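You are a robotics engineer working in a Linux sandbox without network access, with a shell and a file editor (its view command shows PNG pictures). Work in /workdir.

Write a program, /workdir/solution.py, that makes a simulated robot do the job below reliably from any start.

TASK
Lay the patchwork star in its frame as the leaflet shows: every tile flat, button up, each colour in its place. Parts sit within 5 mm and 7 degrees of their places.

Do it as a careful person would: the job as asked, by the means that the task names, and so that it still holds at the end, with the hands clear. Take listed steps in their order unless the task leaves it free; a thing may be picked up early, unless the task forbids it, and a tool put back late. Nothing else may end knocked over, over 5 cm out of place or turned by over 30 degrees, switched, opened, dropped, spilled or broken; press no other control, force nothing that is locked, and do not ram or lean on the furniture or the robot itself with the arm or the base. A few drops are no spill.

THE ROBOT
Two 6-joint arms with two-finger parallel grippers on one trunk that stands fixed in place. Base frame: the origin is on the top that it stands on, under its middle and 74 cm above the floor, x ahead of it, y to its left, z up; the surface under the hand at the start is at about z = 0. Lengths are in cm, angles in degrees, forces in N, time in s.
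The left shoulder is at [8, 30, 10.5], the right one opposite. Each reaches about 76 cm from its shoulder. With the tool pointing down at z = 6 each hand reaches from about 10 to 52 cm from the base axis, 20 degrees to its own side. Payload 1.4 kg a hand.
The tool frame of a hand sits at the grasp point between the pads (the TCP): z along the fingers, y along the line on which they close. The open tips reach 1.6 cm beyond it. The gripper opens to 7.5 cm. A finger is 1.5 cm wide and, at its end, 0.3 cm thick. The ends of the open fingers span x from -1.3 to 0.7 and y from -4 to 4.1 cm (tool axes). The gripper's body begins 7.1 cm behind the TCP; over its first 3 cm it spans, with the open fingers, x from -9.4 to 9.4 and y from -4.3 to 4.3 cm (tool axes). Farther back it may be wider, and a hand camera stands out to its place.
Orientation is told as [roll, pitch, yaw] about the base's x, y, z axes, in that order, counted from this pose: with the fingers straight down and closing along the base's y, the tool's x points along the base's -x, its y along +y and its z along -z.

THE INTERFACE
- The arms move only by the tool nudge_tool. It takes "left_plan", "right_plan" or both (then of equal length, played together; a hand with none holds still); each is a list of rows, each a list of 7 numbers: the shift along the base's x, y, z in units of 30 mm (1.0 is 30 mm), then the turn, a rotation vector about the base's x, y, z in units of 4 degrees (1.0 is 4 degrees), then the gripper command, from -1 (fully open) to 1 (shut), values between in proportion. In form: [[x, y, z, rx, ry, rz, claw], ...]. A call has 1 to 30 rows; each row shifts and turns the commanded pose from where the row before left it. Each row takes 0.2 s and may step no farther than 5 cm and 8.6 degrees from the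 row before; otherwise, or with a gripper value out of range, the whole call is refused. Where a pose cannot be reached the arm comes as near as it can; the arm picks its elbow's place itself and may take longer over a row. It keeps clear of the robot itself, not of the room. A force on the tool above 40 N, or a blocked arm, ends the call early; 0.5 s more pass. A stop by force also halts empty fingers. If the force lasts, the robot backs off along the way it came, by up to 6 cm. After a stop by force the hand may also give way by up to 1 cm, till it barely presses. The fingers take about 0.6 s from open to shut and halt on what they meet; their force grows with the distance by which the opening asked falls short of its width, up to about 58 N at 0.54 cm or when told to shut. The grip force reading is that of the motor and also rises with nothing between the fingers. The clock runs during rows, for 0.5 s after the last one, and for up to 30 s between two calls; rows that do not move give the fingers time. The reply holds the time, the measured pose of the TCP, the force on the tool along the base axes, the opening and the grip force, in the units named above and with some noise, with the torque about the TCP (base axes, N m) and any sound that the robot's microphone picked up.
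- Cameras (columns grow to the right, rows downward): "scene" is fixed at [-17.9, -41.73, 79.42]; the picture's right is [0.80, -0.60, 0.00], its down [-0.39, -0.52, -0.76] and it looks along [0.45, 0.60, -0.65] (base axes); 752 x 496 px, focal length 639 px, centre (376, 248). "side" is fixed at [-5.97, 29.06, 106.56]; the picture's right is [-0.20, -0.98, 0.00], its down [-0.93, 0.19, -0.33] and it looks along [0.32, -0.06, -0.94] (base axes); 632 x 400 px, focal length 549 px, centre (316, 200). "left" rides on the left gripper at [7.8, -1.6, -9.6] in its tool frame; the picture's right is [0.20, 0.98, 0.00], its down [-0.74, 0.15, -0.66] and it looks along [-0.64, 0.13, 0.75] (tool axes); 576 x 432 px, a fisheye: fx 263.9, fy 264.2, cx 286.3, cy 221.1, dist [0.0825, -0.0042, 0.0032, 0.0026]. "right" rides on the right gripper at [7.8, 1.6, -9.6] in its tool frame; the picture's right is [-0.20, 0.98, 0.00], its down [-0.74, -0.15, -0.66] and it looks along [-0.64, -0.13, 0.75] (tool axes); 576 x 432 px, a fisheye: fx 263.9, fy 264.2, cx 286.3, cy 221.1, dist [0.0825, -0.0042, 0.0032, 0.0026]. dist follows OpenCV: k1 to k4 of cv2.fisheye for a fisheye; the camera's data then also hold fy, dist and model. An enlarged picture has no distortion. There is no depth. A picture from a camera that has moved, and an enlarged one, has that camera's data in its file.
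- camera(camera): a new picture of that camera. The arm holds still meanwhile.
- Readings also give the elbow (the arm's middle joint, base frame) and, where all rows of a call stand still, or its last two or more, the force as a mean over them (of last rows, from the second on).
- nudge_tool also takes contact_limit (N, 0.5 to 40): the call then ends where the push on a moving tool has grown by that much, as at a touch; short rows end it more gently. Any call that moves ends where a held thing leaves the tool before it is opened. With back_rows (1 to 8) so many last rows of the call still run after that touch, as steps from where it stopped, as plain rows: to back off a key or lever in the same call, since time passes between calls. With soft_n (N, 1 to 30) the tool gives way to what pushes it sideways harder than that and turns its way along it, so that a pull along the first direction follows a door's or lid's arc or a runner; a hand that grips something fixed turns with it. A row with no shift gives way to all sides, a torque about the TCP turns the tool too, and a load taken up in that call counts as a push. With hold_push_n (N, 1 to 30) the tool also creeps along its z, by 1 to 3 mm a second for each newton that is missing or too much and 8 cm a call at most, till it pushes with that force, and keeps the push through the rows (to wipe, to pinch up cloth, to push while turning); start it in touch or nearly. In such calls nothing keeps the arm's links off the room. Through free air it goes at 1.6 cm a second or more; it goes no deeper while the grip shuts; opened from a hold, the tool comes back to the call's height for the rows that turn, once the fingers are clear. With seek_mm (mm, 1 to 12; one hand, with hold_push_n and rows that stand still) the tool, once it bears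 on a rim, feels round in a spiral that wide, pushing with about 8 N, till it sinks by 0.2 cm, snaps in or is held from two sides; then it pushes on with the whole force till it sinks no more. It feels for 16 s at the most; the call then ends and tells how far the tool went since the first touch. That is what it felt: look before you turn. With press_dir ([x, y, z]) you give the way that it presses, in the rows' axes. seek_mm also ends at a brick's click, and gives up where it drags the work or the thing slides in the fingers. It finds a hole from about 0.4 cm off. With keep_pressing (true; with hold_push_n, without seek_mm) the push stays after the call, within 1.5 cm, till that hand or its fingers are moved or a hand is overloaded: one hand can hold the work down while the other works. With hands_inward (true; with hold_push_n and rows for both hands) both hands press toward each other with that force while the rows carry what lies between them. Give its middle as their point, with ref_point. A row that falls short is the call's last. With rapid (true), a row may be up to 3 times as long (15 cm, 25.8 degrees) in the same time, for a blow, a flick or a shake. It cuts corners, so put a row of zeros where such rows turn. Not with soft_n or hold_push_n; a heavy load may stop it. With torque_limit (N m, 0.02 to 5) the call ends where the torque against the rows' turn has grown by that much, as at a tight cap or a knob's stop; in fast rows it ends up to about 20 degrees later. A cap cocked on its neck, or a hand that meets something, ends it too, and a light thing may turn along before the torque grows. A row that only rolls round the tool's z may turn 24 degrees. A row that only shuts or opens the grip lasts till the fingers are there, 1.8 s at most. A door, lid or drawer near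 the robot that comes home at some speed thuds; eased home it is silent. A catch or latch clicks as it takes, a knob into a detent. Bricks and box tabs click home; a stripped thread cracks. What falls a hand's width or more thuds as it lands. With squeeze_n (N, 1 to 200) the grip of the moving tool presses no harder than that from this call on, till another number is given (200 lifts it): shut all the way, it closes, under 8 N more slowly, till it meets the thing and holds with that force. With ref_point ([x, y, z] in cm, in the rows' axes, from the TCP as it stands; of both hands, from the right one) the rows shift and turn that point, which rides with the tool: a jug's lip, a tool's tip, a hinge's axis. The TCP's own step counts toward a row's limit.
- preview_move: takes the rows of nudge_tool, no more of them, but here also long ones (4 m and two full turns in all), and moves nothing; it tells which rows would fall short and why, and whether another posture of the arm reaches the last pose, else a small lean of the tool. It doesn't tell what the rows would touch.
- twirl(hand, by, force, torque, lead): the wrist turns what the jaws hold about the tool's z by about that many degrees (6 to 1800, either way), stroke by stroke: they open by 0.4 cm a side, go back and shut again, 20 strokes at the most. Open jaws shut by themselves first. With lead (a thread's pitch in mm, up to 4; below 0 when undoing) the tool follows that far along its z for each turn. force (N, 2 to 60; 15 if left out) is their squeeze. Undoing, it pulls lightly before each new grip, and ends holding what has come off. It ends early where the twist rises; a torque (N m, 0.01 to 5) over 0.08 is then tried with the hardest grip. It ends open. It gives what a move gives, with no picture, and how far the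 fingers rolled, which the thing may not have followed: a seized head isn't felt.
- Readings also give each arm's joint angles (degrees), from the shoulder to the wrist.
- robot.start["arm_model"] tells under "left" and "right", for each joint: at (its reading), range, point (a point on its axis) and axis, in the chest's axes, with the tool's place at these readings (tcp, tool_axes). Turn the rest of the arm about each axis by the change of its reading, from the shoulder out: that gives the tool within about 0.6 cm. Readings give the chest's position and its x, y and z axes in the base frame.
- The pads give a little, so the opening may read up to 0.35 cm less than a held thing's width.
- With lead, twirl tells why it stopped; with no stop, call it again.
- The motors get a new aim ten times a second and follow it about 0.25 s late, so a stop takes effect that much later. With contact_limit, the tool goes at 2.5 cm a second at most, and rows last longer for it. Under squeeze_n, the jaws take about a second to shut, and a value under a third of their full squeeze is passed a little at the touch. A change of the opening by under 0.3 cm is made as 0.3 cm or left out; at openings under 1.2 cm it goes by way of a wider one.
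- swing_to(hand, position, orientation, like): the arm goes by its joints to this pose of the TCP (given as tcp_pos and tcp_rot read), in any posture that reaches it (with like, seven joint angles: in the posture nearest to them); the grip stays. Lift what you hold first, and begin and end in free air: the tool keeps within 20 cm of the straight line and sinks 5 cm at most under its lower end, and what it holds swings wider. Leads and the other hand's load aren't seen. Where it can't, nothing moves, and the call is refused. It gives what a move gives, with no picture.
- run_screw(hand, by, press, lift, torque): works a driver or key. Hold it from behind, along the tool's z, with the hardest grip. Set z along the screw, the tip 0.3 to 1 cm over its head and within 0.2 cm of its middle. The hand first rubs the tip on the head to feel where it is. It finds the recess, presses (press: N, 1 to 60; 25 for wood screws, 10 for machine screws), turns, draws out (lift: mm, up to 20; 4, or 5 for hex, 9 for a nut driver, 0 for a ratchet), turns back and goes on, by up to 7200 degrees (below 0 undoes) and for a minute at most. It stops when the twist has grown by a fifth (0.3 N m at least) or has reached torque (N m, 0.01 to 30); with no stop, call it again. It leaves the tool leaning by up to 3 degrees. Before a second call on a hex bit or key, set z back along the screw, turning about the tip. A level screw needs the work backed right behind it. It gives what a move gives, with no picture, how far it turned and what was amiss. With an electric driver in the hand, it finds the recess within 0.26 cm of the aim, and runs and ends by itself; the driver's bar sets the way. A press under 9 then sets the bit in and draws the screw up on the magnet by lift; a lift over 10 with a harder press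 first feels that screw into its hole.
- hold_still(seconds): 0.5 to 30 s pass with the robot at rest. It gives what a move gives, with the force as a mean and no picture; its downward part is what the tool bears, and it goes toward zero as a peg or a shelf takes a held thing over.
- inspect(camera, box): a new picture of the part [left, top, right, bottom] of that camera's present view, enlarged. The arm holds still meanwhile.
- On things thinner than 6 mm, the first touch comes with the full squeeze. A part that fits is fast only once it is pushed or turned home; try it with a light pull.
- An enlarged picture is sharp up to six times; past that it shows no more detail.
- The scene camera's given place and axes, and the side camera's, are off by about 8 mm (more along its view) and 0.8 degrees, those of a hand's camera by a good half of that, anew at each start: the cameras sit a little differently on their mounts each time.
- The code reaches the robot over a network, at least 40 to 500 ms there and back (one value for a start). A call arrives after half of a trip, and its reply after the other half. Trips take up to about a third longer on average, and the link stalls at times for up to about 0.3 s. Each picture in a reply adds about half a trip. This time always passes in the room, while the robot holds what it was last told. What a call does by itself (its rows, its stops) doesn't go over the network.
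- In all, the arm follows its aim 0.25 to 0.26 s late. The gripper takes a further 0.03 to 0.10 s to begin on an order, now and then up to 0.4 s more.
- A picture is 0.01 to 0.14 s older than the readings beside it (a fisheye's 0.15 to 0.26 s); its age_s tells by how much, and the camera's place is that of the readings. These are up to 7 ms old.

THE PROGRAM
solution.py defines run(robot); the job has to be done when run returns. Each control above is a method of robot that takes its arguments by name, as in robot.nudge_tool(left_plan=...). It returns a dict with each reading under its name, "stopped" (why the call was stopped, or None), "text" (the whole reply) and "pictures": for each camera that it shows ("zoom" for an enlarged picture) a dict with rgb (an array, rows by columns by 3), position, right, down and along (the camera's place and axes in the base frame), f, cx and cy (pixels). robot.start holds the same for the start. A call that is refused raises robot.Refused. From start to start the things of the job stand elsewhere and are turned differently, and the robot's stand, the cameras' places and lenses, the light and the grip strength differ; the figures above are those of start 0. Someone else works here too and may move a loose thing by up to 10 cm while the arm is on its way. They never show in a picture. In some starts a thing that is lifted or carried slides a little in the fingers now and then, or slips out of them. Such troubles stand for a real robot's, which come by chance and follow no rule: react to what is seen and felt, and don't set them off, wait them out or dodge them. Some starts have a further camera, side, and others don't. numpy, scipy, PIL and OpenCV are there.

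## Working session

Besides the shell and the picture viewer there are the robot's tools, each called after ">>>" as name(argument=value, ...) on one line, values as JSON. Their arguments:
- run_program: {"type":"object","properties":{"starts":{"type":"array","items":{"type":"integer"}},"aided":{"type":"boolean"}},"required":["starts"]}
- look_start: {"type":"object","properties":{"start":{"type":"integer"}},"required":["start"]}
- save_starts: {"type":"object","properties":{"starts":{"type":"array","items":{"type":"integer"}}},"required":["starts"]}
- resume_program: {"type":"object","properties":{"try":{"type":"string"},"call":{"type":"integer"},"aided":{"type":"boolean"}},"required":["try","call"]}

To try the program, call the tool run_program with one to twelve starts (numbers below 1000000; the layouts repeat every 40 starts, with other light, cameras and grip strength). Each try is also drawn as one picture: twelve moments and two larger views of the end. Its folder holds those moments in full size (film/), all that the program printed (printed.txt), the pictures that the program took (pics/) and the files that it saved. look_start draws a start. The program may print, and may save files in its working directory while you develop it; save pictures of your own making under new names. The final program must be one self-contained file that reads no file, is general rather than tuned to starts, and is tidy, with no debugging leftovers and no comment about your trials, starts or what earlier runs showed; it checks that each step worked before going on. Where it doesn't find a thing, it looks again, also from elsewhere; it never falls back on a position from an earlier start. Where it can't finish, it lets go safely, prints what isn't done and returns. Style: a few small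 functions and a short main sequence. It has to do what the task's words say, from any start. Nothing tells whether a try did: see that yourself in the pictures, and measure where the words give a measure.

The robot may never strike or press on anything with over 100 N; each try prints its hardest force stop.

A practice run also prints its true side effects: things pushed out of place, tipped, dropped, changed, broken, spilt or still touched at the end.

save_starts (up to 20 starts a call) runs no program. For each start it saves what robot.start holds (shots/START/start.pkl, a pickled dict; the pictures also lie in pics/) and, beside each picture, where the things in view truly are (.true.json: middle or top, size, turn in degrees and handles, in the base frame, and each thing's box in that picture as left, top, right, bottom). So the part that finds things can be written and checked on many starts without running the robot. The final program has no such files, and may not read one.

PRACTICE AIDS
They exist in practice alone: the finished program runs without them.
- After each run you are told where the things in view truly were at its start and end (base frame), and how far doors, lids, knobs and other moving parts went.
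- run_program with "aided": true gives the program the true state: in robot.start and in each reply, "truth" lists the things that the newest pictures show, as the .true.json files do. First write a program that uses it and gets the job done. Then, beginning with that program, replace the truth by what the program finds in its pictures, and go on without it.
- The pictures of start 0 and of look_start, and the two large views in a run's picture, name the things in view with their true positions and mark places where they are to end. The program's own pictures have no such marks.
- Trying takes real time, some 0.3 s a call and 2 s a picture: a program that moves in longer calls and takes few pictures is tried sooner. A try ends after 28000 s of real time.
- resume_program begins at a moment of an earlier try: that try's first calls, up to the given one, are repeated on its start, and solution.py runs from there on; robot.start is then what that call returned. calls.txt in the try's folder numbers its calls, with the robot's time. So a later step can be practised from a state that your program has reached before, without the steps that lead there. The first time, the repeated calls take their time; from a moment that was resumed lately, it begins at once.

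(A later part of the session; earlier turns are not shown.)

>>> run_program(starts=[22,6,7,29,40,4,11,34,35,9,2,3], aided=true)

```text
start 22: the program ran to its end; ended at 622 s after 397 calls; force stops 1, the hardest at 40 N; side effects: none; picture: runs/013_start22/film.png
truly, at the start (base frame, cm): patchwork frame middle [29.6, -6.2, 1.0], turned -96.0 degrees; pink centre tile middle [43.0, 20.0, 1.7], turned -87.0 degrees; red point tile middle [24.7, -26.4, 1.7], turned -177.0 degrees; red point tile middle [31.9, -41.6, 1.7], turned -94.0 degrees; red point tile middle [39.1, -34.0, 1.7], turned 2.0 degrees; red point tile middle [46.3, -26.4, 1.7], turned 88.0 degrees; blue point tile middle [24.7, -34.0, 1.7], turned -87.0 degrees; blue point tile middle [31.9, -26.4, 1.7], turned -4.0 degrees; blue point tile middle [39.1, -41.6, 1.7], turned 92.0 degrees; blue point tile middle [46.3, -34.0, 1.7], turned 178.0 degrees; white triangle tile middle [23.1, 35.3, 1.2], turned 169.0 degrees; white triangle tile middle [28.7, 12.7, 1.7], turned 2.0 degrees; white triangle tile middle [32.5, 26.0, 1.7], turned -88.0 degrees; white triangle tile middle [11.3, 14.3, 1.2], turned 155.0 degrees; yellow corner tile middle [14.9, -30.2, 1.2], turned 67.0 degrees; yellow corner tile middle [31.9, -34.0, 1.7], turned -94.0 degrees
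truly, at the end (base frame, cm): patchwork frame middle [29.4, -6.5, 1.0], turned -96.0 degrees; pink centre tile middle [43.0, 20.0, 1.7], turned -87.0 degrees; red point tile middle [24.7, -26.4, 1.7], turned -177.0 degrees; red point tile middle [31.9, -41.6, 1.7], turned -94.0 degrees; red point tile middle [39.1, -34.0, 1.7], turned 2.0 degrees; red point tile middle [46.3, -26.4, 1.7], turned 88.0 degrees; blue point tile middle [24.7, -34.0, 1.7], turned -87.0 degrees; blue point tile middle [31.9, -26.4, 1.7], turned -4.0 degrees; blue point tile middle [39.1, -41.6, 1.7], turned 92.0 degrees; blue point tile middle [46.3, -34.0, 1.7], turned 178.0 degrees; white triangle tile middle [23.1, 35.3, 1.2], turned 169.0 degrees; white triangle tile middle [28.7, 12.7, 1.7], turned 2.0 degrees; white triangle tile middle [32.5, 26.0, 1.7], turned -88.0 degrees; white triangle tile middle [11.3, 14.3, 1.2], turned 155.0 degrees; yellow corner tile middle [14.9, -30.2, 1.2], turned 67.0 degrees; yellow corner tile middle [23.3, 0.6, 2.4], turned -6.0 degrees
[32 p7 t68] TROUBLE the right arm was held up (None)
[36 p7 t71] TROUBLE the right arm was held up (None)
[40 p7 t74] TROUBLE the right arm was held up (None)
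[206 p52 t331] TROUBLE the left arm was held up (stopped in row 30 (left hand): the arm was blocked; the comma
[210 p52 t335] TROUBLE the left arm was held up (stopped in row 10 (left hand): the arm was blocked; the comma
[224 p54 t355] TROUBLE the right arm was held up (None)
[253 p59 t405] TROUBLE the left arm was held up (stopped in row 15 (left hand): the arm was blocked; the comma
[257 p59 t409] TROUBLE the left arm was held up (stopped in row 10 (left hand): the arm was blocked; the comma
[261 p59 t413] TROUBLE the left arm was held up (stopped in row 5 (left hand): the arm was blocked; the comman
[265 p59 t416] TROUBLE the left arm was held up (stopped in row 7 (left hand): the arm was blocked; the comman
[269 p59 t420] TROUBLE the left arm was held up (stopped in row 6 (left hand): the arm was blocked (forearm on
[273 p59 t423] TROUBLE the left arm was held up (stopped in row 6 (left hand): the arm was blocked; the comman
[277 p59 t427] TROUBLE the left arm was held up (stopped in row 7 (left hand): the arm was blocked; the comman
[281 p59 t431] TROUBLE the left arm was held up (stopped in row 7 (left hand): the arm was blocked; the comman
[302 p62 t461] TROUBLE the left arm was held up (stopped in row 13 (left hand): the arm was blocked (forearm o
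[312 p64 t475] TROUBLE the left arm was held up (stopped in row 14 (left hand): the force on the tool passed i
[322 p66 t492] TROUBLE the left arm was held up (stopped in row 16 (left hand): the arm was blocked; the comma
[372 p75 t586] TROUBLE the left arm was held up (stopped in row 13 (left hand): the arm was blocked (forearm o
[376 p75 t589] TROUBLE the left arm was held up (stopped in row 5 (left hand): the arm was blocked (forearm on
[392 p79 t613] TROUBLE the left arm was held up (stopped in row 13 (left hand): the arm was blocked (forearm o
Not done: the tiles do not stay in their places. Still to be laid: ['yellow', 'white', 'white', 'white', 'white', 'red', 'red', 'red', 'red', 'blue', 'blue', 'blue', 'blue', 'pink']
real 944 cpu 117 sim 622.1 {'preview_move': (119, 117), 'nudge_tool': (179, 526), 'camera': (61, 113), 'swing_to': (19, 15), 'inspect': (18, 34)} from 04:04:10

start 6: the program ran to its end; ended at 1205 s after 738 calls; force stops 0; side effects: none; picture: runs/013_start6/film.png
truly, at the start (base frame, cm): patchwork frame middle [24.9, -1.3, 1.0], turned -89.0 degrees; pink centre tile middle [38.0, 25.0, 1.7], turned -87.0 degrees; red point tile middle [19.7, -21.4, 1.7], turned -177.0 degrees; red point tile middle [26.9, -36.6, 1.7], turned -94.0 degrees; red point tile middle [34.1, -29.0, 1.7], turned 2.0 degrees; red point tile middle [41.3, -21.4, 1.7], turned 88.0 degrees; blue point tile middle [19.7, -29.0, 1.7], turned -87.0 degrees; blue point tile middle [26.9, -21.4, 1.7], turned -4.0 degrees; blue point tile middle [34.1, -36.6, 1.7], turned 92.0 degrees; blue point tile middle [41.3, -29.0, 1.7], turned 178.0 degrees; white triangle tile middle [20.0, 31.0, 1.7], turned -87.0 degrees; white triangle tile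 middle [4.3, 16.1, 1.2], turned 80.0 degrees; white triangle tile middle [27.5, 31.0, 1.7], turned -88.0 degrees; white triangle tile middle [24.0, 20.4, 1.7], turned -1.0 degrees; yellow corner tile middle [19.7, -36.6, 1.7], turned -87.0 degrees; yellow corner tile middle [26.9, -29.0, 1.7], turned -94.0 degrees
truly, at the end (base frame, cm): patchwork frame middle [24.9, -1.3, 1.0], turned -89.0 degrees; pink centre tile middle [25.0, -1.2, 2.4], turned -89.0 degrees; red point tile middle [31.7, 1.1, 2.4], turned -89.0 degrees; red point tile middle [22.4, 5.5, 2.4], turned 1.0 degrees; red point tile middle [18.1, -3.8, 2.4], turned 91.0 degrees; red point tile middle [27.3, -8.1, 2.4], turned -179.0 degrees; blue point tile middle [31.8, -3.6, 2.4], turned 1.0 degrees; blue point tile middle [27.2, 5.5, 2.4], turned 91.0 degrees; blue point tile middle [18.0, 0.9, 2.4], turned 180.0 degrees; blue point tile middle [22.6, -8.2, 2.4], turned -89.0 degrees; white triangle tile middle [24.7, 5.5, 2.4], turned -179.0 degrees; white triangle tile middle [31.7, -1.3, 2.4], turned 91.0 degrees; white triangle tile middle [18.1, -1.5, 2.4], turned -89.0 degrees; white triangle tile middle [25.1, -8.1, 2.4], turned 1.0 degrees; yellow corner tile middle [31.8, -8.0, 2.4], turned 1.0 degrees; yellow corner tile middle [18.0, 5.3, 2.4], turned 1.0 degrees
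The star is laid.
real 2041 cpu 84 sim 1204.9 {'preview_move': (151, 118), 'nudge_tool': (394, 1415), 'camera': (104, 223), 'inspect': (89, 179)} from 04:04:11

start 7: the program ran to its end; ended at 795 s after 3942 calls; force stops 0; side effects: none; picture: runs/013_start7/film.png
truly, at the start (base frame, cm): patchwork frame middle [28.2, 28.6, 1.0], turned -97.0 degrees; pink centre tile middle [38.0, 55.0, 1.7], turned -87.0 degrees; red point tile middle [19.7, 8.6, 1.7], turned -177.0 degrees; red point tile middle [26.9, -6.6, 1.7], turned -94.0 degrees; red point tile middle [34.1, 1.0, 1.7], turned 2.0 degrees; red point tile middle [41.3, 8.6, 1.7], turned 88.0 degrees; blue point tile middle [19.7, 1.0, 1.7], turned -87.0 degrees; blue point tile middle [26.9, 8.6, 1.7], turned -4.0 degrees; blue point tile middle [34.1, -6.6, 1.7], turned 92.0 degrees; blue point tile middle [41.3, 1.0, 1.7], turned 178.0 degrees; white triangle tile middle [6.5, 55.3, 1.2], turned -149.0 degrees; white triangle tile middle [8.8, 46.9, 1.2], turned 173.0 degrees; white triangle tile middle [23.1, 61.1, 1.7], turned 170.0 degrees; white triangle tile middle [24.1, 50.6, 1.7], turned 137.0 degrees; yellow corner tile middle [2.4, 10.1, 1.2], turned -21.0 degrees; yellow corner tile middle [26.9, 1.0, 1.7], turned -94.0 degrees
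truly, at the end (base frame, cm): patchwork frame middle [28.0, 28.2, 1.0], turned -97.0 degrees; pink centre tile middle [38.0, 55.0, 1.7], turned -87.0 degrees; red point tile middle [19.7, 8.6, 1.7], turned -177.0 degrees; red point tile middle [26.9, -6.6, 1.7], turned -94.0 degrees; red point tile middle [34.1, 1.0, 1.7], turned 2.0 degrees; red point tile middle [41.3, 8.6, 1.7], turned 88.0 degrees; blue point tile middle [19.7, 1.0, 1.7], turned -87.0 degrees; blue point tile middle [26.9, 8.6, 1.7], turned -4.0 degrees; blue point tile middle [34.1, -6.6, 1.7], turned 92.0 degrees; blue point tile middle [41.3, 1.0, 1.7], turned 178.0 degrees; white triangle tile middle [6.5, 55.3, 1.2], turned -149.0 degrees; white triangle tile middle [8.8, 46.9, 1.2], turned 173.0 degrees; white triangle tile middle [23.1, 61.1, 1.7], turned 170.0 degrees; white triangle tile middle [24.1, 50.6, 1.7], turned 137.0 degrees; yellow corner tile middle [2.4, 10.1, 1.2], turned -21.0 degrees; yellow corner tile middle [20.5, 22.2, 2.4], turned -7.0 degrees
[104 p30 t131] TROUBLE the yellow tile needs another grip
[410 p33 t173] TROUBLE the yellow tile needs another grip
[723 p35 t194] TROUBLE a yellow tile is out of reach
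[1036 p40 t270] TROUBLE the left arm was held up (None)
[1045 p40 t273] TROUBLE the left arm was held up (None)
[1099 p53 t345] TROUBLE the yellow tile is no longer where it lay
[1396 p59 t410] TROUBLE the yellow tile needs another grip
[1697 p61 t432] TROUBLE a yellow tile is out of reach
[2006 p64 t501] TROUBLE the left arm was held up (None)
[2012 p64 t504] TROUBLE the left arm was held up (stopped in row 6 (left hand): the arm was blocked (arm near 
[2020 p64 t507] TROUBLE the left arm was held up (None)
[2322 p67 t535] TROUBLE a yellow tile is out of reach
[2628 p71 t598] TROUBLE the yellow tile needs another grip
[2698 p71 t604] TROUBLE the left arm was held up (None)
[3008 p72 t619] TROUBLE a yellow tile is out of reach
[3322 p78 t703] TROUBLE the yellow tile needs another grip
[3633 p80 t724] TROUBLE a yellow tile is out of reach
[3939 p84 t786] TROUBLE the yellow tile needs another grip
Not done: the yellow tile needs another grip. Still to be laid: ['yellow', 'white', 'white', 'white', 'white', 'red', 'red', 'red', 'red', 'blue', 'blue', 'blue', 'blue', 'pink']
real 2766 cpu 132 sim 795.0 {'preview_move': (3713, 1969), 'nudge_tool': (140, 483), 'camera': (52, 96), 'inspect': (31, 59), 'swing_to': (2, 2)} from 04:04:58

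start 29: the program ran to its end; ended at 1193 s after 674 calls; force stops 0; side effects: none; picture: runs/013_start29/film.png
truly, at the start (base frame, cm): patchwork frame middle [27.1, -16.9, 1.0], turned 82.0 degrees; pink centre tile middle [43.0, 10.0, 1.7], turned -87.0 degrees; red point tile middle [24.7, -36.4, 1.7], turned -177.0 degrees; red point tile middle [31.9, -51.6, 1.7], turned -94.0 degrees; red point tile middle [39.1, -44.0, 1.7], turned 2.0 degrees; red point tile middle [46.3, -36.4, 1.7], turned 88.0 degrees; blue point tile middle [24.7, -44.0, 1.7], turned -87.0 degrees; blue point tile middle [31.9, -36.4, 1.7], turned -4.0 degrees; blue point tile middle [39.1, -51.6, 1.7], turned 92.0 degrees; blue point tile middle [46.3, -44.0, 1.7], turned 178.0 degrees; white triangle tile middle [7.9, 9.6, 1.2], turned -158.0 degrees; white triangle tile middle [25.0, 4.0, 1.7], turned -94.0 degrees; white triangle tile middle [33.7, 17.4, 1.7], turned -104.0 degrees; white triangle tile middle [36.4, 0.7, 1.7], turned -174.0 degrees; yellow corner tile middle [24.7, -51.6, 1.7], turned -87.0 degrees; yellow corner tile middle [31.9, -44.0, 1.7], turned -94.0 degrees
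truly, at the end (base frame, cm): patchwork frame middle [27.1, -17.0, 1.0], turned 82.0 degrees; pink centre tile middle [27.1, -16.9, 2.4], turned -98.0 degrees; red point tile middle [34.2, -15.6, 2.4], turned -98.0 degrees; red point tile middle [25.7, -9.9, 2.4], turned -7.0 degrees; red point tile middle [20.0, -18.3, 2.4], turned 83.0 degrees; red point tile middle [28.4, -24.1, 2.4], turned 173.0 degrees; blue point tile middle [33.5, -20.3, 2.4], turned -8.0 degrees; blue point tile middle [30.3, -10.5, 2.4], turned 82.0 degrees; blue point tile middle [20.6, -13.7, 2.4], turned 172.0 degrees; blue point tile middle [23.8, -23.4, 2.4], turned -98.0 degrees; white triangle tile middle [26.0, -23.7, 2.4], turned -8.0 degrees; white triangle tile middle [20.3, -16.0, 2.4], turned -98.0 degrees; white triangle tile middle [28.1, -10.2, 2.4], turned 172.0 degrees; white triangle tile middle [33.9, -17.8, 2.4], turned 82.0 degrees; yellow corner tile middle [32.9, -24.6, 2.4], turned -8.0 degrees; yellow corner tile middle [21.3, -9.3, 2.4], turned -8.0 degrees
The star is laid.
real 1937 cpu 67 sim 1193.0 {'preview_move': (101, 94), 'nudge_tool': (402, 1375), 'camera': (85, 191), 'inspect': (86, 189)} from 04:04:42

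start 40: the program ran to its end; ended at 132 s after 119 calls; force stops 0; side effects: none; picture: runs/013_start40/film.png
truly, at the start (base frame, cm): patchwork frame middle [28.8, 23.3, 1.0], turned -177.0 degrees; pink centre tile middle [43.0, 50.0, 1.7], turned -87.0 degrees; red point tile middle [24.7, 3.6, 1.7], turned -177.0 degrees; red point tile middle [31.9, -11.6, 1.7], turned -94.0 degrees; red point tile middle [39.1, -4.0, 1.7], turned 2.0 degrees; red point tile middle [46.3, 3.6, 1.7], turned 88.0 degrees; blue point tile middle [24.7, -4.0, 1.7], turned -87.0 degrees; blue point tile middle [31.9, 3.6, 1.7], turned -4.0 degrees; blue point tile middle [39.1, -11.6, 1.7], turned 92.0 degrees; blue point tile middle [46.3, -4.0, 1.7], turned 178.0 degrees; white triangle tile middle [12.0, 56.2, 1.2], turned -19.0 degrees; white triangle tile middle [11.9, 41.4, 1.2], turned 179.0 degrees; white triangle tile middle [32.5, 56.0, 1.7], turned -88.0 degrees; white triangle tile middle [32.5, 44.0, 1.7], turned -92.0 degrees; yellow corner tile middle [24.7, -11.6, 1.7], turned -87.0 degrees; yellow corner tile middle [31.9, -4.0, 1.7], turned -94.0 degrees
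truly, at the end (base frame, cm): patchwork frame middle [28.8, 23.3, 1.0], turned -177.0 degrees; pink centre tile middle [43.0, 50.0, 1.7], turned -87.0 degrees; red point tile middle [24.7, 3.6, 1.7], turned -177.0 degrees; red point tile middle [31.9, -11.6, 1.7], turned -94.0 degrees; red point tile middle [39.1, -4.0, 1.7], turned 2.0 degrees; red point tile middle [46.3, 3.6, 1.7], turned 88.0 degrees; blue point tile middle [24.7, -4.0, 1.7], turned -87.0 degrees; blue point tile middle [31.9, 3.6, 1.7], turned -4.0 degrees; blue point tile middle [39.1, -11.6, 1.7], turned 92.0 degrees; blue point tile middle [46.3, -4.0, 1.7], turned 178.0 degrees; white triangle tile middle [12.0, 56.2, 1.2], turned -19.0 degrees; white triangle tile middle [11.9, 41.4, 1.2], turned 179.0 degrees; white triangle tile middle [32.5, 56.0, 1.7], turned -88.0 degrees; white triangle tile middle [32.5, 44.0, 1.7], turned -92.0 degrees; yellow corner tile middle [24.7, -11.6, 1.7], turned -87.0 degrees; yellow corner tile middle [31.9, -4.0, 1.7], turned -94.0 degrees
[35 p8 t80] TROUBLE the left arm was held up (None)
[39 p8 t83] TROUBLE the left arm was held up (None)
[46 p8 t87] TROUBLE the left arm was held up (None)
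[53 p8 t90] TROUBLE the left arm was held up (None)
[60 p8 t94] TROUBLE the left arm was held up (None)
[67 p8 t97] TROUBLE the left arm was held up (None)
[74 p8 t101] TROUBLE the left arm was held up (None)
[81 p8 t105] TROUBLE the left arm was held up (None)
[88 p8 t108] TROUBLE the left arm was held up (None)
[95 p8 t112] TROUBLE the left arm was held up (None)
[102 p8 t116] TROUBLE the left arm was held up (None)
[109 p8 t119] TROUBLE the left arm was held up (None)
[116 p8 t123] TROUBLE the left arm was held up (None)
Not done: the left arm was held up (None). Still to be laid: ['yellow', 'yellow', 'yellow', 'yellow', 'white', 'white', 'white', 'white', 'red', 'red', 'red', 'red', 'blue', 'blue', 'blue', 'blue', 'pink']
real 233 cpu 28 sim 132.4 {'preview_move': (58, 42), 'nudge_tool': (41, 100), 'camera': (7, 17), 'swing_to': (13, 12)} from 04:04:29

start 4: the program ran to its end; ended at 1290 s after 690 calls; force stops 0; side effects: none; picture: runs/013_start4/film.png
truly, at the start (base frame, cm): patchwork frame middle [25.5, 28.0, 1.0], turned -90.0 degrees; pink centre tile middle [38.0, 55.0, 1.7], turned -87.0 degrees; red point tile middle [19.7, 8.6, 1.7], turned -177.0 degrees; red point tile middle [26.9, -6.6, 1.7], turned -94.0 degrees; red point tile middle [34.6, 0.5, 1.7], turned 50.0 degrees; red point tile middle [41.3, 8.6, 1.7], turned 88.0 degrees; blue point tile middle [19.7, 1.0, 1.7], turned -87.0 degrees; blue point tile middle [26.9, 8.6, 1.7], turned -4.0 degrees; blue point tile middle [34.1, -6.6, 1.7], turned 92.0 degrees; blue point tile middle [41.3, 1.0, 1.7], turned 178.0 degrees; white triangle tile middle [7.3, 63.6, 1.2], turned -120.0 degrees; white triangle tile middle [20.0, 49.0, 1.7], turned -94.0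 degrees; white triangle tile middle [27.5, 61.0, 1.7], turned -88.0 degrees; white triangle tile middle [6.1, 47.5, 1.2], turned -109.0 degrees; yellow corner tile middle [3.1, 11.4, 1.2], turned -12.0 degrees; yellow corner tile middle [26.9, 1.0, 1.7], turned -94.0 degrees
truly, at the end (base frame, cm): patchwork frame middle [25.2, 27.3, 1.0], turned -89.0 degrees; pink centre tile middle [25.2, 27.5, 2.4], turned -89.0 degrees; red point tile middle [32.0, 29.6, 2.4], turned -89.0 degrees; red point tile middle [22.7, 34.1, 2.4], turned 1.0 degrees; red point tile middle [18.4, 24.8, 2.4], turned 91.0 degrees; red point tile middle [27.6, 20.6, 2.4], turned -179.0 degrees; blue point tile middle [32.0, 25.0, 2.4], turned 1.0 degrees; blue point tile middle [27.4, 34.2, 2.4], turned 91.0 degrees; blue point tile middle [18.3, 29.5, 2.4], turned -179.0 degrees; blue point tile middle [22.9, 20.5, 2.4], turned -89.0 degrees; white triangle tile middle [25.3, 20.6, 2.4], turned 1.0 degrees; white triangle tile middle [25.0, 34.1, 2.4], turned -179.0 degrees; white triangle tile middle [18.4, 27.2, 2.4], turned -89.0 degrees; white triangle tile middle [32.0, 27.3, 2.4], turned 91.0 degrees; yellow corner tile middle [31.9, 34.2, 2.4], turned -179.0 degrees; yellow corner tile middle [32.1, 20.6, 2.4], turned -89.0 degrees
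[191 p39 t379] TROUBLE the fingers do not get to the yellow tile
[418 p99 t792] TROUBLE the red tile is not under the fingers
The star is laid.
real 1963 cpu 81 sim 1290.3 {'preview_move': (131, 138), 'nudge_tool': (392, 1345), 'camera': (87, 201), 'inspect': (80, 167)} from 04:03:42

start 11: the program ran to its end; ended at 1373 s after 876 calls; force stops 0; side effects: tee basket was pushed out of place; picture: runs/013_start11/film.png
truly, at the start (base frame, cm): patchwork frame middle [33.5, -2.2, 1.0], turned -96.0 degrees; pink centre tile middle [43.0, 25.0, 1.7], turned -87.0 degrees; red point tile middle [24.7, -21.4, 1.7], turned -177.0 degrees; red point tile middle [31.9, -36.6, 1.7], turned -94.0 degrees; red point tile middle [39.1, -29.0, 1.7], turned 2.0 degrees; red point tile middle [46.3, -21.4, 1.7], turned 88.0 degrees; blue point tile middle [24.7, -29.0, 1.7], turned -87.0 degrees; blue point tile middle [31.9, -21.4, 1.7], turned -4.0 degrees; blue point tile middle [39.1, -36.6, 1.7], turned 92.0 degrees; blue point tile middle [46.3, -29.0, 1.7], turned 178.0 degrees; white triangle tile middle [17.1, 29.6, 1.2], turned -78.0 degrees; white triangle tile middle [13.7, 15.6, 1.2], turned -80.0 degrees; white triangle tile middle [32.4, 34.0, 1.7], turned -71.0 degrees; white triangle tile middle [32.5, 19.0, 1.7], turned -92.0 degrees; yellow corner tile middle [11.7, -18.3, 1.2], turned 140.0 degrees; yellow corner tile middle [31.9, -29.0, 1.7], turned -94.0 degrees
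truly, at the end (base frame, cm): patchwork frame middle [33.4, -2.3, 1.0], turned -96.0 degrees; pink centre tile middle [33.5, -2.2, 2.4], turned -96.0 degrees; red point tile middle [40.4, -0.7, 2.4], turned -95.0 degrees; red point tile middle [31.8, 4.7, 2.4], turned -6.0 degrees; red point tile middle [26.4, -4.0, 2.4], turned 83.0 degrees; red point tile middle [35.0, -9.3, 2.4], turned 174.0 degrees; blue point tile middle [39.9, -5.4, 2.4], turned -6.0 degrees; blue point tile middle [36.5, 4.2, 2.4], turned 84.0 degrees; blue point tile middle [26.8, 0.6, 2.4], turned 173.0 degrees; blue point tile middle [30.3, -8.9, 2.4], turned -96.0 degrees; white triangle tile middle [32.5, -9.1, 2.4], turned -6.0 degrees; white triangle tile middle [26.6, -1.7, 2.4], turned -96.0 degrees; white triangle tile middle [40.1, -3.2, 2.4], turned 84.0 degrees; white triangle tile middle [34.0, 4.5, 2.4], turned 174.0 degrees; yellow corner tile middle [39.4, -9.8, 2.4], turned 174.0 degrees; yellow corner tile middle [27.4, 5.2, 2.4], turned -6.0 degrees
[92 p11 t141] TROUBLE the yellow tile is no longer where it lay
[99 p13 t154] TROUBLE the yellow tile is no longer where it lay
[106 p15 t168] TROUBLE the yellow tile is no longer where it lay
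[113 p17 t180] TROUBLE the yellow tile is no longer where it lay
[445 p98 t703] TROUBLE the left arm was held up (None)
The star is laid.
real 2315 cpu 112 sim 1373.2 {'preview_move': (226, 192), 'nudge_tool': (460, 1623), 'camera': (98, 197), 'inspect': (91, 167), 'swing_to': (1, 1)} from 04:05:01

start 34: the program ran to its end; ended at 1189 s after 811 calls; force stops 0; side effects: none; picture: runs/013_start34/film.png
truly, at the start (base frame, cm): patchwork frame middle [33.1, -16.5, 1.0], turned -87.0 degrees; pink centre tile middle [43.0, 10.0, 1.7], turned -87.0 degrees; red point tile middle [24.7, -36.4, 1.7], turned -177.0 degrees; red point tile middle [31.9, -51.6, 1.7], turned -94.0 degrees; red point tile middle [39.1, -44.0, 1.7], turned 2.0 degrees; red point tile middle [46.3, -36.4, 1.7], turned 88.0 degrees; blue point tile middle [24.7, -44.0, 1.7], turned -87.0 degrees; blue point tile middle [31.9, -36.4, 1.7], turned -4.0 degrees; blue point tile middle [39.1, -51.6, 1.7], turned 92.0 degrees; blue point tile middle [46.3, -44.0, 1.7], turned 178.0 degrees; white triangle tile middle [12.3, 13.4, 1.2], turned -146.0 degrees; white triangle tile middle [10.9, -0.6, 1.2], turned -44.0 degrees; white triangle tile middle [27.4, 16.6, 1.7], turned -157.0 degrees; white triangle tile middle [26.0, 1.6, 1.7], turned -19.0 degrees; yellow corner tile middle [24.7, -51.6, 1.7], turned -87.0 degrees; yellow corner tile middle [31.9, -44.0, 1.7], turned -94.0 degrees
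truly, at the end (base frame, cm): patchwork frame middle [33.0, -16.4, 1.0], turned -86.0 degrees; pink centre tile middle [33.0, -16.3, 2.4], turned -86.0 degrees; red point tile middle [39.7, -13.7, 2.4], turned -86.0 degrees; red point tile middle [30.2, -9.7, 2.4], turned 4.0 degrees; red point tile middle [26.3, -19.1, 2.4], turned 95.0 degrees; red point tile middle [35.7, -23.1, 2.4], turned -176.0 degrees; blue point tile middle [40.0, -18.2, 2.4], turned 4.0 degrees; blue point tile middle [34.8, -9.4, 2.4], turned 93.0 degrees; blue point tile middle [26.0, -14.5, 2.4], turned -177.0 degrees; blue point tile middle [31.1, -23.3, 2.4], turned -86.0 degrees; white triangle tile middle [32.4, -9.6, 2.4], turned -176.0 degrees; white triangle tile middle [26.2, -16.7, 2.4], turned -86.0 degrees; white triangle tile middle [39.8, -15.9, 2.4], turned 94.0 degrees; white triangle tile middle [33.4, -23.2, 2.4], turned 4.0 degrees; yellow corner tile middle [39.4, -9.2, 2.4], turned 4.0 degrees; yellow corner tile middle [25.8, -10.0, 2.4], turned 4.0 degrees
[341 p96 t505] STRUCK ('white', 3) 0.93 0.88 [ 0.04 -0.28  0.    0.    0.    0.85]
[578 p163 t836] TROUBLE the pink tile is no longer where it lay
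[612 p171 t889] TROUBLE the pink tile is not to be seen in the hand
[733 p201 t1065] TROUBLE the pink tile does not go into its place
The star is laid.
real 2085 cpu 79 sim 1189.0 {'preview_move': (135, 83), 'nudge_tool': (461, 1509), 'camera': (115, 209), 'inspect': (100, 186)} from 04:04:07

start 35: the program ran to its end; ended at 1282 s after 907 calls; force stops 0; side effects: none; picture: runs/013_start35/film.png
truly, at the start (base frame, cm): patchwork frame middle [30.1, -2.0, 1.0], turned -87.0 degrees; pink centre tile middle [38.0, 25.0, 1.7], turned -87.0 degrees; red point tile middle [19.7, -21.4, 1.7], turned -177.0 degrees; red point tile middle [26.9, -36.6, 1.7], turned -94.0 degrees; red point tile middle [34.1, -29.0, 1.7], turned 2.0 degrees; red point tile middle [41.3, -21.4, 1.7], turned 88.0 degrees; blue point tile middle [19.7, -29.0, 1.7], turned -87.0 degrees; blue point tile middle [26.9, -21.4, 1.7], turned -4.0 degrees; blue point tile middle [34.1, -36.6, 1.7], turned 92.0 degrees; blue point tile middle [41.3, -29.0, 1.7], turned 178.0 degrees; white triangle tile middle [17.6, 34.1, 1.7], turned 46.0 degrees; white triangle tile middle [20.0, 19.0, 1.7], turned -94.0 degrees; white triangle tile middle [3.7, 13.5, 1.2], turned 47.0 degrees; white triangle tile middle [27.5, 19.0, 1.7], turned -92.0 degrees; yellow corner tile middle [19.7, -36.6, 1.7], turned -87.0 degrees; yellow corner tile middle [26.9, -29.0, 1.7], turned -94.0 degrees
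truly, at the end (base frame, cm): patchwork frame middle [30.1, -2.1, 1.0], turned -87.0 degrees; pink centre tile middle [30.2, -2.0, 2.4], turned -177.0 degrees; red point tile middle [36.7, 0.6, 2.4], turned -87.0 degrees; red point tile middle [27.3, 4.6, 2.4], turned 3.0 degrees; red point tile middle [23.4, -4.8, 2.4], turned 93.0 degrees; red point tile middle [32.7, -8.8, 2.4], turned -177.0 degrees; blue point tile middle [37.0, -3.9, 2.4], turned 3.0 degrees; blue point tile middle [32.1, 4.8, 2.4], turned 93.0 degrees; blue point tile middle [23.2, -0.1, 2.4], turned -177.0 degrees; blue point tile middle [28.1, -9.1, 2.4], turned -87.0 degrees; white triangle tile middle [30.3, -8.9, 2.4], turned 3.0 degrees; white triangle tile middle [23.3, -2.3, 2.4], turned -87.0 degrees; white triangle tile middle [29.7, 4.7, 2.4], turned -177.0 degrees; white triangle tile middle [36.9, -1.6, 2.4], turned 93.0 degrees; yellow corner tile middle [37.2, -8.4, 2.4], turned 2.0 degrees; yellow corner tile middle [22.9, 4.3, 2.4], turned 3.0 degrees
[340 p63 t407] TROUBLE the left arm was held up (None)
[445 p77 t532] TROUBLE the white tile is no longer where it lay
[492 p89 t612] TROUBLE the white tile is no longer where it lay
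[518 p95 t670] TROUBLE a white tile is out of reach
The star is laid.
real 2117 cpu 111 sim 1282.0 {'preview_move': (262, 169), 'nudge_tool': (447, 1437), 'camera': (106, 206), 'inspect': (91, 168), 'swing_to': (1, 0)} from 04:03:41

start 9: the program ran to its end; ended at 949 s after 589 calls; force stops 0; side effects: none; picture: runs/013_start9/film.png
truly, at the start (base frame, cm): patchwork frame middle [24.6, -2.5, 1.0], turned -83.0 degrees; pink centre tile middle [38.0, 25.0, 1.7], turned -87.0 degrees; red point tile middle [19.7, -21.4, 1.7], turned -177.0 degrees; red point tile middle [26.9, -36.6, 1.7], turned -94.0 degrees; red point tile middle [34.1, -29.0, 1.7], turned 2.0 degrees; red point tile middle [41.3, -21.4, 1.7], turned 88.0 degrees; blue point tile middle [19.7, -29.0, 1.7], turned -87.0 degrees; blue point tile middle [26.9, -21.4, 1.7], turned -4.0 degrees; blue point tile middle [34.1, -36.6, 1.7], turned 92.0 degrees; blue point tile middle [41.3, -29.0, 1.7], turned 178.0 degrees; white triangle tile middle [20.0, 31.0, 1.7], turned -87.0 degrees; white triangle tile middle [26.0, 21.6, 1.7], turned 179.0 degrees; white triangle tile middle [27.5, 31.0, 1.7], turned -88.0 degrees; white triangle tile middle [5.9, 13.1, 1.2], turned 68.0 degrees; yellow corner tile middle [19.7, -36.6, 1.7], turned -87.0 degrees; yellow corner tile middle [26.9, -29.0, 1.7], turned -94.0 degrees
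truly, at the end (base frame, cm): patchwork frame middle [24.5, -2.5, 1.0], turned -82.0 degrees; pink centre tile middle [24.5, -2.4, 2.4], turned -173.0 degrees; red point tile middle [31.0, 0.7, 2.4], turned -83.0 degrees; red point tile middle [21.3, 3.9, 2.4], turned 7.0 degrees; red point tile middle [18.1, -5.8, 2.4], turned 98.0 degrees; red point tile middle [27.8, -9.0, 2.4], turned -172.0 degrees; blue point tile middle [31.6, -3.8, 2.4], turned 7.0 degrees; blue point tile middle [26.0, 4.6, 2.4], turned 98.0 degrees; blue point tile middle [17.5, -1.1, 2.4], turned -173.0 degrees; blue point tile middle [23.2, -9.6, 2.4], turned -83.0 degrees; white triangle tile middle [23.7, 4.3, 2.4], turned -172.0 degrees; white triangle tile middle [31.3, -1.6, 2.4], turned 98.0 degrees; white triangle tile middle [17.8, -3.5, 2.4], turned -82.0 degrees; white triangle tile middle [25.6, -9.2, 2.4], turned 8.0 degrees; yellow corner tile middle [32.2, -8.4, 2.4], turned 8.0 degrees; yellow corner tile middle [18.7, -10.2, 2.4], turned 8.0 degrees
[414 p116 t661] TROUBLE the right arm was held up (None)
[452 p127 t721] TROUBLE the blue tile is no longer where it lay
The star is laid.
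real 1576 cpu 59 sim 948.5 {'preview_move': (88, 68), 'nudge_tool': (338, 1102), 'camera': (78, 162), 'inspect': (84, 167), 'swing_to': (1, 1)} from 04:03:38

start 2: the program ran to its end; ended at 1050 s after 672 calls; force stops 0; side effects: none; picture: runs/013_start2/film.png
truly, at the start (base frame, cm): patchwork frame middle [31.0, 2.9, 1.0], turned -92.0 degrees; pink centre tile middle [43.0, 30.0, 1.7], turned -87.0 degrees; red point tile middle [24.7, -16.4, 1.7], turned -177.0 degrees; red point tile middle [31.9, -31.6, 1.7], turned -94.0 degrees; red point tile middle [39.1, -24.0, 1.7], turned 2.0 degrees; red point tile middle [46.3, -16.4, 1.7], turned 88.0 degrees; blue point tile middle [24.7, -24.0, 1.7], turned -87.0 degrees; blue point tile middle [31.9, -16.4, 1.7], turned -4.0 degrees; blue point tile middle [39.1, -31.6, 1.7], turned 92.0 degrees; blue point tile middle [46.3, -24.0, 1.7], turned 178.0 degrees; white triangle tile middle [25.0, 36.0, 1.7], turned -87.0 degrees; white triangle tile middle [25.0, 24.0, 1.7], turned -94.0 degrees; white triangle tile middle [32.5, 36.0, 1.7], turned -88.0 degrees; white triangle tile middle [32.5, 24.0, 1.7], turned -92.0 degrees; yellow corner tile middle [24.7, -31.6, 1.7], turned -87.0 degrees; yellow corner tile middle [31.9, -24.0, 1.7], turned -94.0 degrees
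truly, at the end (base frame, cm): patchwork frame middle [30.3, 2.2, 1.0], turned -92.0 degrees; pink centre tile middle [30.4, 2.4, 2.4], turned -92.0 degrees; red point tile middle [37.2, 4.4, 2.4], turned -92.0 degrees; red point tile middle [28.2, 9.1, 2.4], turned -2.0 degrees; red point tile middle [23.4, 0.1, 2.4], turned 88.0 degrees; red point tile middle [32.4, -4.7, 2.4], turned 178.0 degrees; blue point tile middle [37.1, -0.3, 2.4], turned -3.0 degrees; blue point tile middle [32.9, 9.0, 2.4], turned 88.0 degrees; blue point tile middle [23.6, 4.6, 2.4], turned 178.0 degrees; blue point tile middle [27.7, -4.5, 2.4], turned -93.0 degrees; white triangle tile middle [37.1, 2.1, 2.4], turned 88.0 degrees; white triangle tile middle [30.2, -4.6, 2.4], turned -2.0 degrees; white triangle tile middle [30.6, 9.0, 2.4], turned 178.0 degrees; white triangle tile middle [23.5, 2.4, 2.4], turned -92.0 degrees; yellow corner tile middle [23.3, -4.3, 2.4], turned -2.0 degrees; yellow corner tile middle [37.4, 8.8, 2.4], turned -2.0 degrees
[483 p126 t751] TROUBLE the left arm was held up (None)
The star is laid.
real 1743 cpu 64 sim 1049.9 {'preview_move': (101, 67), 'nudge_tool': (397, 1263), 'camera': (87, 167), 'inspect': (86, 159), 'swing_to': (1, 1)} from 04:03:42

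start 3: the program ran to its end; ended at 1189 s after 712 calls; force stops 0; side effects: none; picture: runs/013_start3/film.png
truly, at the start (base frame, cm): patchwork frame middle [32.7, 22.9, 1.0], turned -98.0 degrees; pink centre tile middle [43.0, 50.0, 1.7], turned -87.0 degrees; red point tile middle [24.7, 3.6, 1.7], turned -177.0 degrees; red point tile middle [31.9, -11.6, 1.7], turned -94.0 degrees; red point tile middle [39.1, -4.0, 1.7], turned 2.0 degrees; red point tile middle [46.3, 3.6, 1.7], turned 88.0 degrees; blue point tile middle [24.7, -4.0, 1.7], turned -87.0 degrees; blue point tile middle [31.9, 3.6, 1.7], turned -4.0 degrees; blue point tile middle [39.1, -11.6, 1.7], turned 92.0 degrees; blue point tile middle [46.3, -4.0, 1.7], turned 178.0 degrees; white triangle tile middle [23.5, 59.6, 1.7], turned 40.0 degrees; white triangle tile middle [15.4, 44.6, 1.2], turned 65.0 degrees; white triangle tile middle [32.5, 56.0, 1.7], turned -88.0 degrees; white triangle tile middle [30.5, 42.2, 1.7], turned -125.0 degrees; yellow corner tile middle [13.8, -1.3, 1.2], turned 135.0 degrees; yellow corner tile middle [31.9, -4.0, 1.7], turned -94.0 degrees
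truly, at the end (base frame, cm): patchwork frame middle [32.7, 22.9, 1.0], turned -98.0 degrees; pink centre tile middle [32.6, 23.0, 2.4], turned -98.0 degrees; red point tile middle [33.9, 15.8, 2.4], turned 172.0 degrees; red point tile middle [39.8, 24.3, 2.4], turned -98.0 degrees; red point tile middle [31.3, 30.0, 2.4], turned -8.0 degrees; red point tile middle [25.6, 21.5, 2.4], turned 82.0 degrees; blue point tile middle [29.4, 16.5, 2.4], turned -98.0 degrees; blue point tile middle [39.1, 19.7, 2.4], turned -8.0 degrees; blue point tile middle [26.2, 26.0, 2.4], turned 172.0 degrees; blue point tile middle [35.9, 29.3, 2.4], turned 82.0 degrees; white triangle tile middle [31.7, 16.1, 2.4], turned -8.0 degrees; white triangle tile middle [39.4, 21.9, 2.4], turned 82.0 degrees; white triangle tile middle [25.9, 23.8, 2.4], turned -98.0 degrees; white triangle tile middle [33.6, 29.6, 2.4], turned 172.0 degrees; yellow corner tile middle [38.3, 15.2, 2.4], turned 172.0 degrees; yellow corner tile middle [26.9, 30.6, 2.4], turned -8.0 degrees
[603 p157 t993] TROUBLE the fingers do not get to the blue tile
The star is laid.
real 1901 cpu 70 sim 1188.6 {'preview_move': (114, 94), 'nudge_tool': (421, 1357), 'camera': (84, 180), 'inspect': (93, 186)} from 04:05:14
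```

```bash
cd /workdir; head -30 runs/013_start40/log.txt | cut -c1-330; echo; grep -v -E "still|held |laid " runs/013_start22/log.txt | head -70 | cut -c1-260
```

```text
[5 p2 t9] frame left [28.95 22.8   0.27 -0.   -0.    4.22] 0.90 tilt [-0.05  0.72]
[5 p2 t9] laid
[11 p3 t27] frame right [29.71 21.16  1.21  0.    0.01  3.74] 0.73 tilt [-5.04 -1.36]
[17 p4 t41] frame left [28.96 23.16 -0.    0.   -0.    4.29] 0.92 tilt [-1.09  1.36]
[20 p5 t47] search [20. 32.] [3, 2, 4, 3, 0]
[23 p6 t54] search [40. 48.] [3, 3, 4, 3, 1]
[26 p7 t62] search [ 4. 52.] [3, 4, 4, 3, 1]
[30 p8 t75] search [ 4. 20.] [3, 4, 4, 3, 1]
[33 p8 t80] EXTRA None ["left hand out of reach, approached as far as the arm can:row 5 (row 5: the arm would meet the robot's body; short by 1.3 cm and 4.0 degrees)"]
[35 p8 t80] TROUBLE the left arm was held up (None)
[37 p8 t83] EXTRA None ["left hand out of reach, approached as far as the arm can:row 4 (row 4: the arm would meet the robot's body; short by 1.0 cm and 1.0 degrees)"]
[39 p8 t83] TROUBLE the left arm was held up (None)
[42 p8 t83] plan left 0.47 tried 1 lean 0 [39.56  3.24  0.66  2.68] [-5.68  2.14 -2.65]
[44 p8 t87] EXTRA None ["left hand out of reach, approached as far as the arm can:row 1 (row 1: the arm would meet the robot's body; short by 0.7 cm and 1.0 degrees)"]
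[46 p8 t87] TROUBLE the left arm was held up (None)
[49 p8 t87] plan left 0.47 tried 1 lean 0 [39.56  3.24  0.66  2.68] [-5.68  2.14 -2.65]
[51 p8 t90] EXTRA None ["left hand out of reach, approached as far as the arm can:row 1 (row 1: the arm would meet the robot's body; short by 0.9 cm and 1.0 degrees)"]
[53 p8 t90] TROUBLE the left arm was held up (None)
[56 p8 t90] plan left 0.47 tried 1 lean 0 [39.56  3.24  0.66  2.68] [-5.68  2.14 -2.65]
[58 p8 t94] EXTRA None ["left hand out of reach, approached as far as the arm can:row 1 (row 1: the arm would meet the robot's body; short by 0.8 cm and 1.0 degrees)"]
[60 p8 t94] TROUBLE the left arm was held up (None)
[63 p8 t94] plan left 0.47 tried 1 lean 0 [39.56  3.24  0.66  2.68] [-5.68  2.14 -2.65]
[65 p8 t97] EXTRA None ["left hand out of reach, approached as far as the arm can:row 1 (row 1: the arm would meet the robot's body; short by 0.8 cm and 1.0 degrees)"]
[67 p8 t97] TROUBLE the left arm was held up (None)
[70 p8 t97] plan left 0.47 tried 1 lean 0 [39.56  3.24  0.66  2.68] [-5.68  2.14 -2.65]
[72 p8 t101] EXTRA None ["left hand out of reach, approached as far as the arm can:row 1 (row 1: the arm would meet the robot's body; short by 0.8 cm and 1.0 degrees)"]
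[74 p8 t101] TROUBLE the left arm was held up (None)
[77 p8 t101] plan left 0.47 tried 1 lean 0 [39.56  3.24  0.66  2.68] [-5.68  2.14 -2.65]
[79 p8 t105] EXTRA None ["left hand out of reach, approached as far as the arm can:row 1 (row 1: the arm would meet the robot's body; short by 0.8 cm and 1.0 degrees)"]
[81 p8 t105] TROUBLE the left arm was held up (None)

[5 p2 t10] frame left [29.59 -6.69  0.01 -0.   -0.   -4.91] 0.96 tilt [1.57 1.29]
[5 p2 t10] laid
[8 p3 t15] frame left [29.31 -6.77  0.28  0.    0.   -5.16] 0.91 tilt [2.33 1.43]
[14 p4 t31] frame right [29.65 -6.81  0.08 -0.    0.   -6.39] 0.92 tilt [-1.22 -1.96]
[17 p5 t37] search [ 28. -28.] [2, 2, 4, 3, 1]
[22 p6 t49] search [16. 12.] [2, 3, 4, 3, 1]
[28 p7 t64] search [  4. -16.] [2, 3, 4, 3, 1]
[30 p7 t68] EXTRA None ["right hand out of reach, approached as far as the arm can:row 2 (row 2: the arm would meet the robot's body; short by 0.5 cm and 0.0 degrees)"]
[34 p7 t71] EXTRA None ["right hand out of reach, approached as far as the arm can:row 3 (row 3: the arm would meet the robot's body; short by 1.2 cm and 1.0 degrees)"]
[38 p7 t74] EXTRA None ["right hand out of reach, approached as far as the arm can:row 3 (row 3: the arm would meet the robot's body; short by 1.0 cm and 1.0 degrees)"]
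[44 p8 t77] plan right 0.06 tried 1 lean 0 [ 31.92 -34.19   0.4   -4.48] [-20.51   1.45  -8.09]
[48 p9 t91] hover [ 32.09 -33.87   0.4   -0.4    0.74  -4.86] 0.84 off 0.36 False
[52 p10 t94] pregrasp [ 32.1  -33.77   0.39  -0.64   1.11  -4.91] 0.75 bias 0.00
[60 p12 t108] frame right [29.56 -6.96  0.1   0.    0.   -6.44] 0.90 tilt [-1.28 -1.85]
[63 p13 t112] frame right [29.56 -6.9   0.09 -0.   -0.   -6.5 ] 0.91 tilt [-1.11 -1.65]
[73 p15 t124] frame right [29.57 -6.78  0.04  0.    0.   -6.64] 0.92 tilt [-1.2  -1.53]
[73 p15 t124] seat ('yellow', 1) [-0.52  0.07  0.03 -0.12  1.11  0.63] 0.32 True
[77 p18 t126] frame right [29.52 -6.75  0.03  0.    0.   -6.67] 0.92 tilt [-1.37 -1.43]
[77 p18 t126] seat ('yellow', 1) [-0.4   0.08  0.03  0.02  1.2   0.11] 0.23 True
[80 p20 t129] frame right [29.51 -6.75  0.04 -0.   -0.   -6.65] 0.91 tilt [-1.29 -1.44]
[80 p20 t129] seat ('yellow', 1) [-0.37  0.08  0.03 -0.05  1.19  0.11] 0.21 True
[84 p21 t134] frame right [29.61 -7.01  0.2  -0.   -0.   -6.54] 0.92 tilt [-1.24 -1.64]
[85 p21 t134] plan right 0.06 tried 1 lean 0 [ 39.   -27.04   0.41 -88.44] [-15.22   1.63  10.95]
[88 p22 t140] hover [ 39.15 -26.38   0.4   -0.68   0.63 -88.45] 0.89 off 0.68 False
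[92 p23 t144] pregrasp [ 39.15 -26.35   0.4   -0.4    0.36 -88.27] 0.58 bias 0.01
[101 p25 t157] frame right [29.66 -6.46  0.07  0.   -0.   -6.29] 0.92 tilt [-1.44 -1.52]
[105 p26 t162] frame right [29.7  -6.46  0.11  0.   -0.   -6.31] 0.89 tilt [-1.63 -1.33]
[111 p28 t170] frame right [29.68 -6.59  0.03 -0.   -0.   -6.54] 0.89 tilt [-1.3  -1.68]
[111 p28 t170] seat ('yellow', 3) [-0.02 -0.1  -0.02 -0.83  0.74  0.83] 0.09 True
[114 p30 t171] frame right [29.85 -6.59  0.04  0.   -0.   -6.68] 0.90 tilt [-1.06 -1.33]
[114 p30 t171] seat ('yellow', 3) [ 0.   -0.04 -0.03 -0.69  0.68  0.37] 0.03 True
[118 p31 t177] frame right [29.62 -6.58  0.11  0.    0.   -6.41] 0.92 tilt [-1.53 -1.74]
[121 p32 t180] search [ 44. -16.] [0, 3, 4, 3, 1]
[125 p33 t190] search [ 12. -48.] [0, 3, 4, 3, 1]
[130 p34 t198] search [24. 36.] [0, 4, 4, 3, 1]
[134 p34 t203] search [  0. -24.] [0, 4, 4, 3, 1]
[137 p35 t207] search [ 40. -48.] [1, 4, 4, 4, 1]
[138 p35 t207] plan right 0.26 tried 1 lean 0 [ 46.38 -41.64   0.32  87.33] [ -1.55   1.07 -14.75]
[141 p36 t213] hover [ 46.44 -41.49   0.47  -0.24   2.    87.23] 0.89 off 0.16 False
[146 p37 t218] pregrasp [ 46.55 -41.44   0.43  -0.23   1.96  87.17] 0.75 bias 0.00
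[155 p39 t235] frame right [29.67 -6.78  0.21  0.    0.   -6.3 ] 0.90 tilt [-1.75 -1.81]
[159 p40 t240] frame right [29.72 -6.96  0.15 -0.   -0.   -6.66] 0.84 tilt [-1.53 -2.06]
[166 p42 t248] frame right [29.63 -6.79  0.13  0.    0.   -6.37] 0.88 tilt [-1.57 -1.81]
[166 p42 t248] seat ('yellow', 2) [-0.21 -0.12 -0.05 -1.    0.6   0.17] 0.24 True
[169 p44 t250] frame right [29.54 -7.06  0.18 -0.   -0.   -6.3 ] 0.85 tilt [-1.32 -2.13]
[169 p44 t250] seat ('yellow', 2) [-0.04 -0.14 -0.19 -0.87  0.44  0.14] 0.13 True
[172 p46 t252] frame right [29.4  -7.19  0.17 -0.   -0.   -6.22] 0.86 tilt [-1.31 -2.16]
[172 p46 t252] seat ('yellow', 2) [-0.03 -0.12  0.06 -1.14  0.93 -0.02] 0.11 True
[176 p47 t258] frame right [29.49 -7.15  0.1   0.    0.   -6.34] 0.91 tilt [-1.38 -1.96]
[181 p48 t271] search [8. 8.] [0, 4, 4, 4, 1]
[184 p49 t280] search [44. 20.] [0, 4, 4, 4, 1]
[189 p50 t291] search [ 12. -24.] [0, 4, 4, 4, 1]
[193 p50 t299] search [ 0. 24.] [0, 4, 4, 4, 1]
[196 p51 t306] search [ -4. -32.] [0, 4, 4, 4, 1]
[202 p52 t322] search [44.  0.] [0, 4, 4, 4, 1]
[204 p52 t331] EXTRA stopped in row 30 (left hand): the arm was blocked; the commanded pose is now the measured one ['the left forearm leant on something, up to 18 N:', 'stopped in row 30 (left hand):the arm was blocked; the commanded pose is now the measured 
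[208 p52 t335] EXTRA stopped in row 10 (left hand): the arm was blocked; the commanded pose is now the measured one ['the left forearm leant on something, up to 21 N:', 'stopped in row 10 (left hand):the arm was blocked; the commanded pose is now the measured 
[212 p52 t339] EXTRA None ['the left forearm leant on something, up to 25 N:']
[215 p53 t345] EXTRA None ['the left forearm leant on something, up to 9 N:']
[216 p54 t345] search [12. 36.] [0, 4, 4, 4, 1]
[218 p54 t345] search [-4. 28.] [0, 4, 4, 4, 1]
[222 p54 t355] EXTRA None ['right hand out of reach, approached as far as the arm can:row 18 (row 18: joint 4 at its end (1 is at the shoulder); short by 1.1 cm and 2.0 degrees)']
[230 p56 t365] search [ 16. -48.] [0, 4, 4, 4, 1]
[235 p57 t375] search [44. 52.] [0, 4, 4, 4, 1]
[239 p57 t381] search [ -4. -16.] [0, 4, 4, 4, 1]
[241 p57 t381] search [ 0. 24.] [0, 4, 4, 4, 1]
[244 p58 t385] search [ 12. -36.] [0, 4, 4, 4, 1]
[247 p59 t394] search [ 44. -16.] [0, 4, 4, 4, 1]
[251 p59 t405] EXTRA stopped in row 15 (left hand): the arm was blocked; the commanded pose is now the measured one ['the left forearm leant on something, up to 31 N:', 'stopped in row 15 (left hand):the arm was blocked; the commanded pose is now the measured 
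[255 p59 t409] EXTRA stopped in row 10 (left hand): the arm was blocked; the commanded pose is now the measured one ['the left forearm leant on something, up to 26 N:', 'stopped in row 10 (left hand):the arm was blocked; the commanded pose is now the measured 
```

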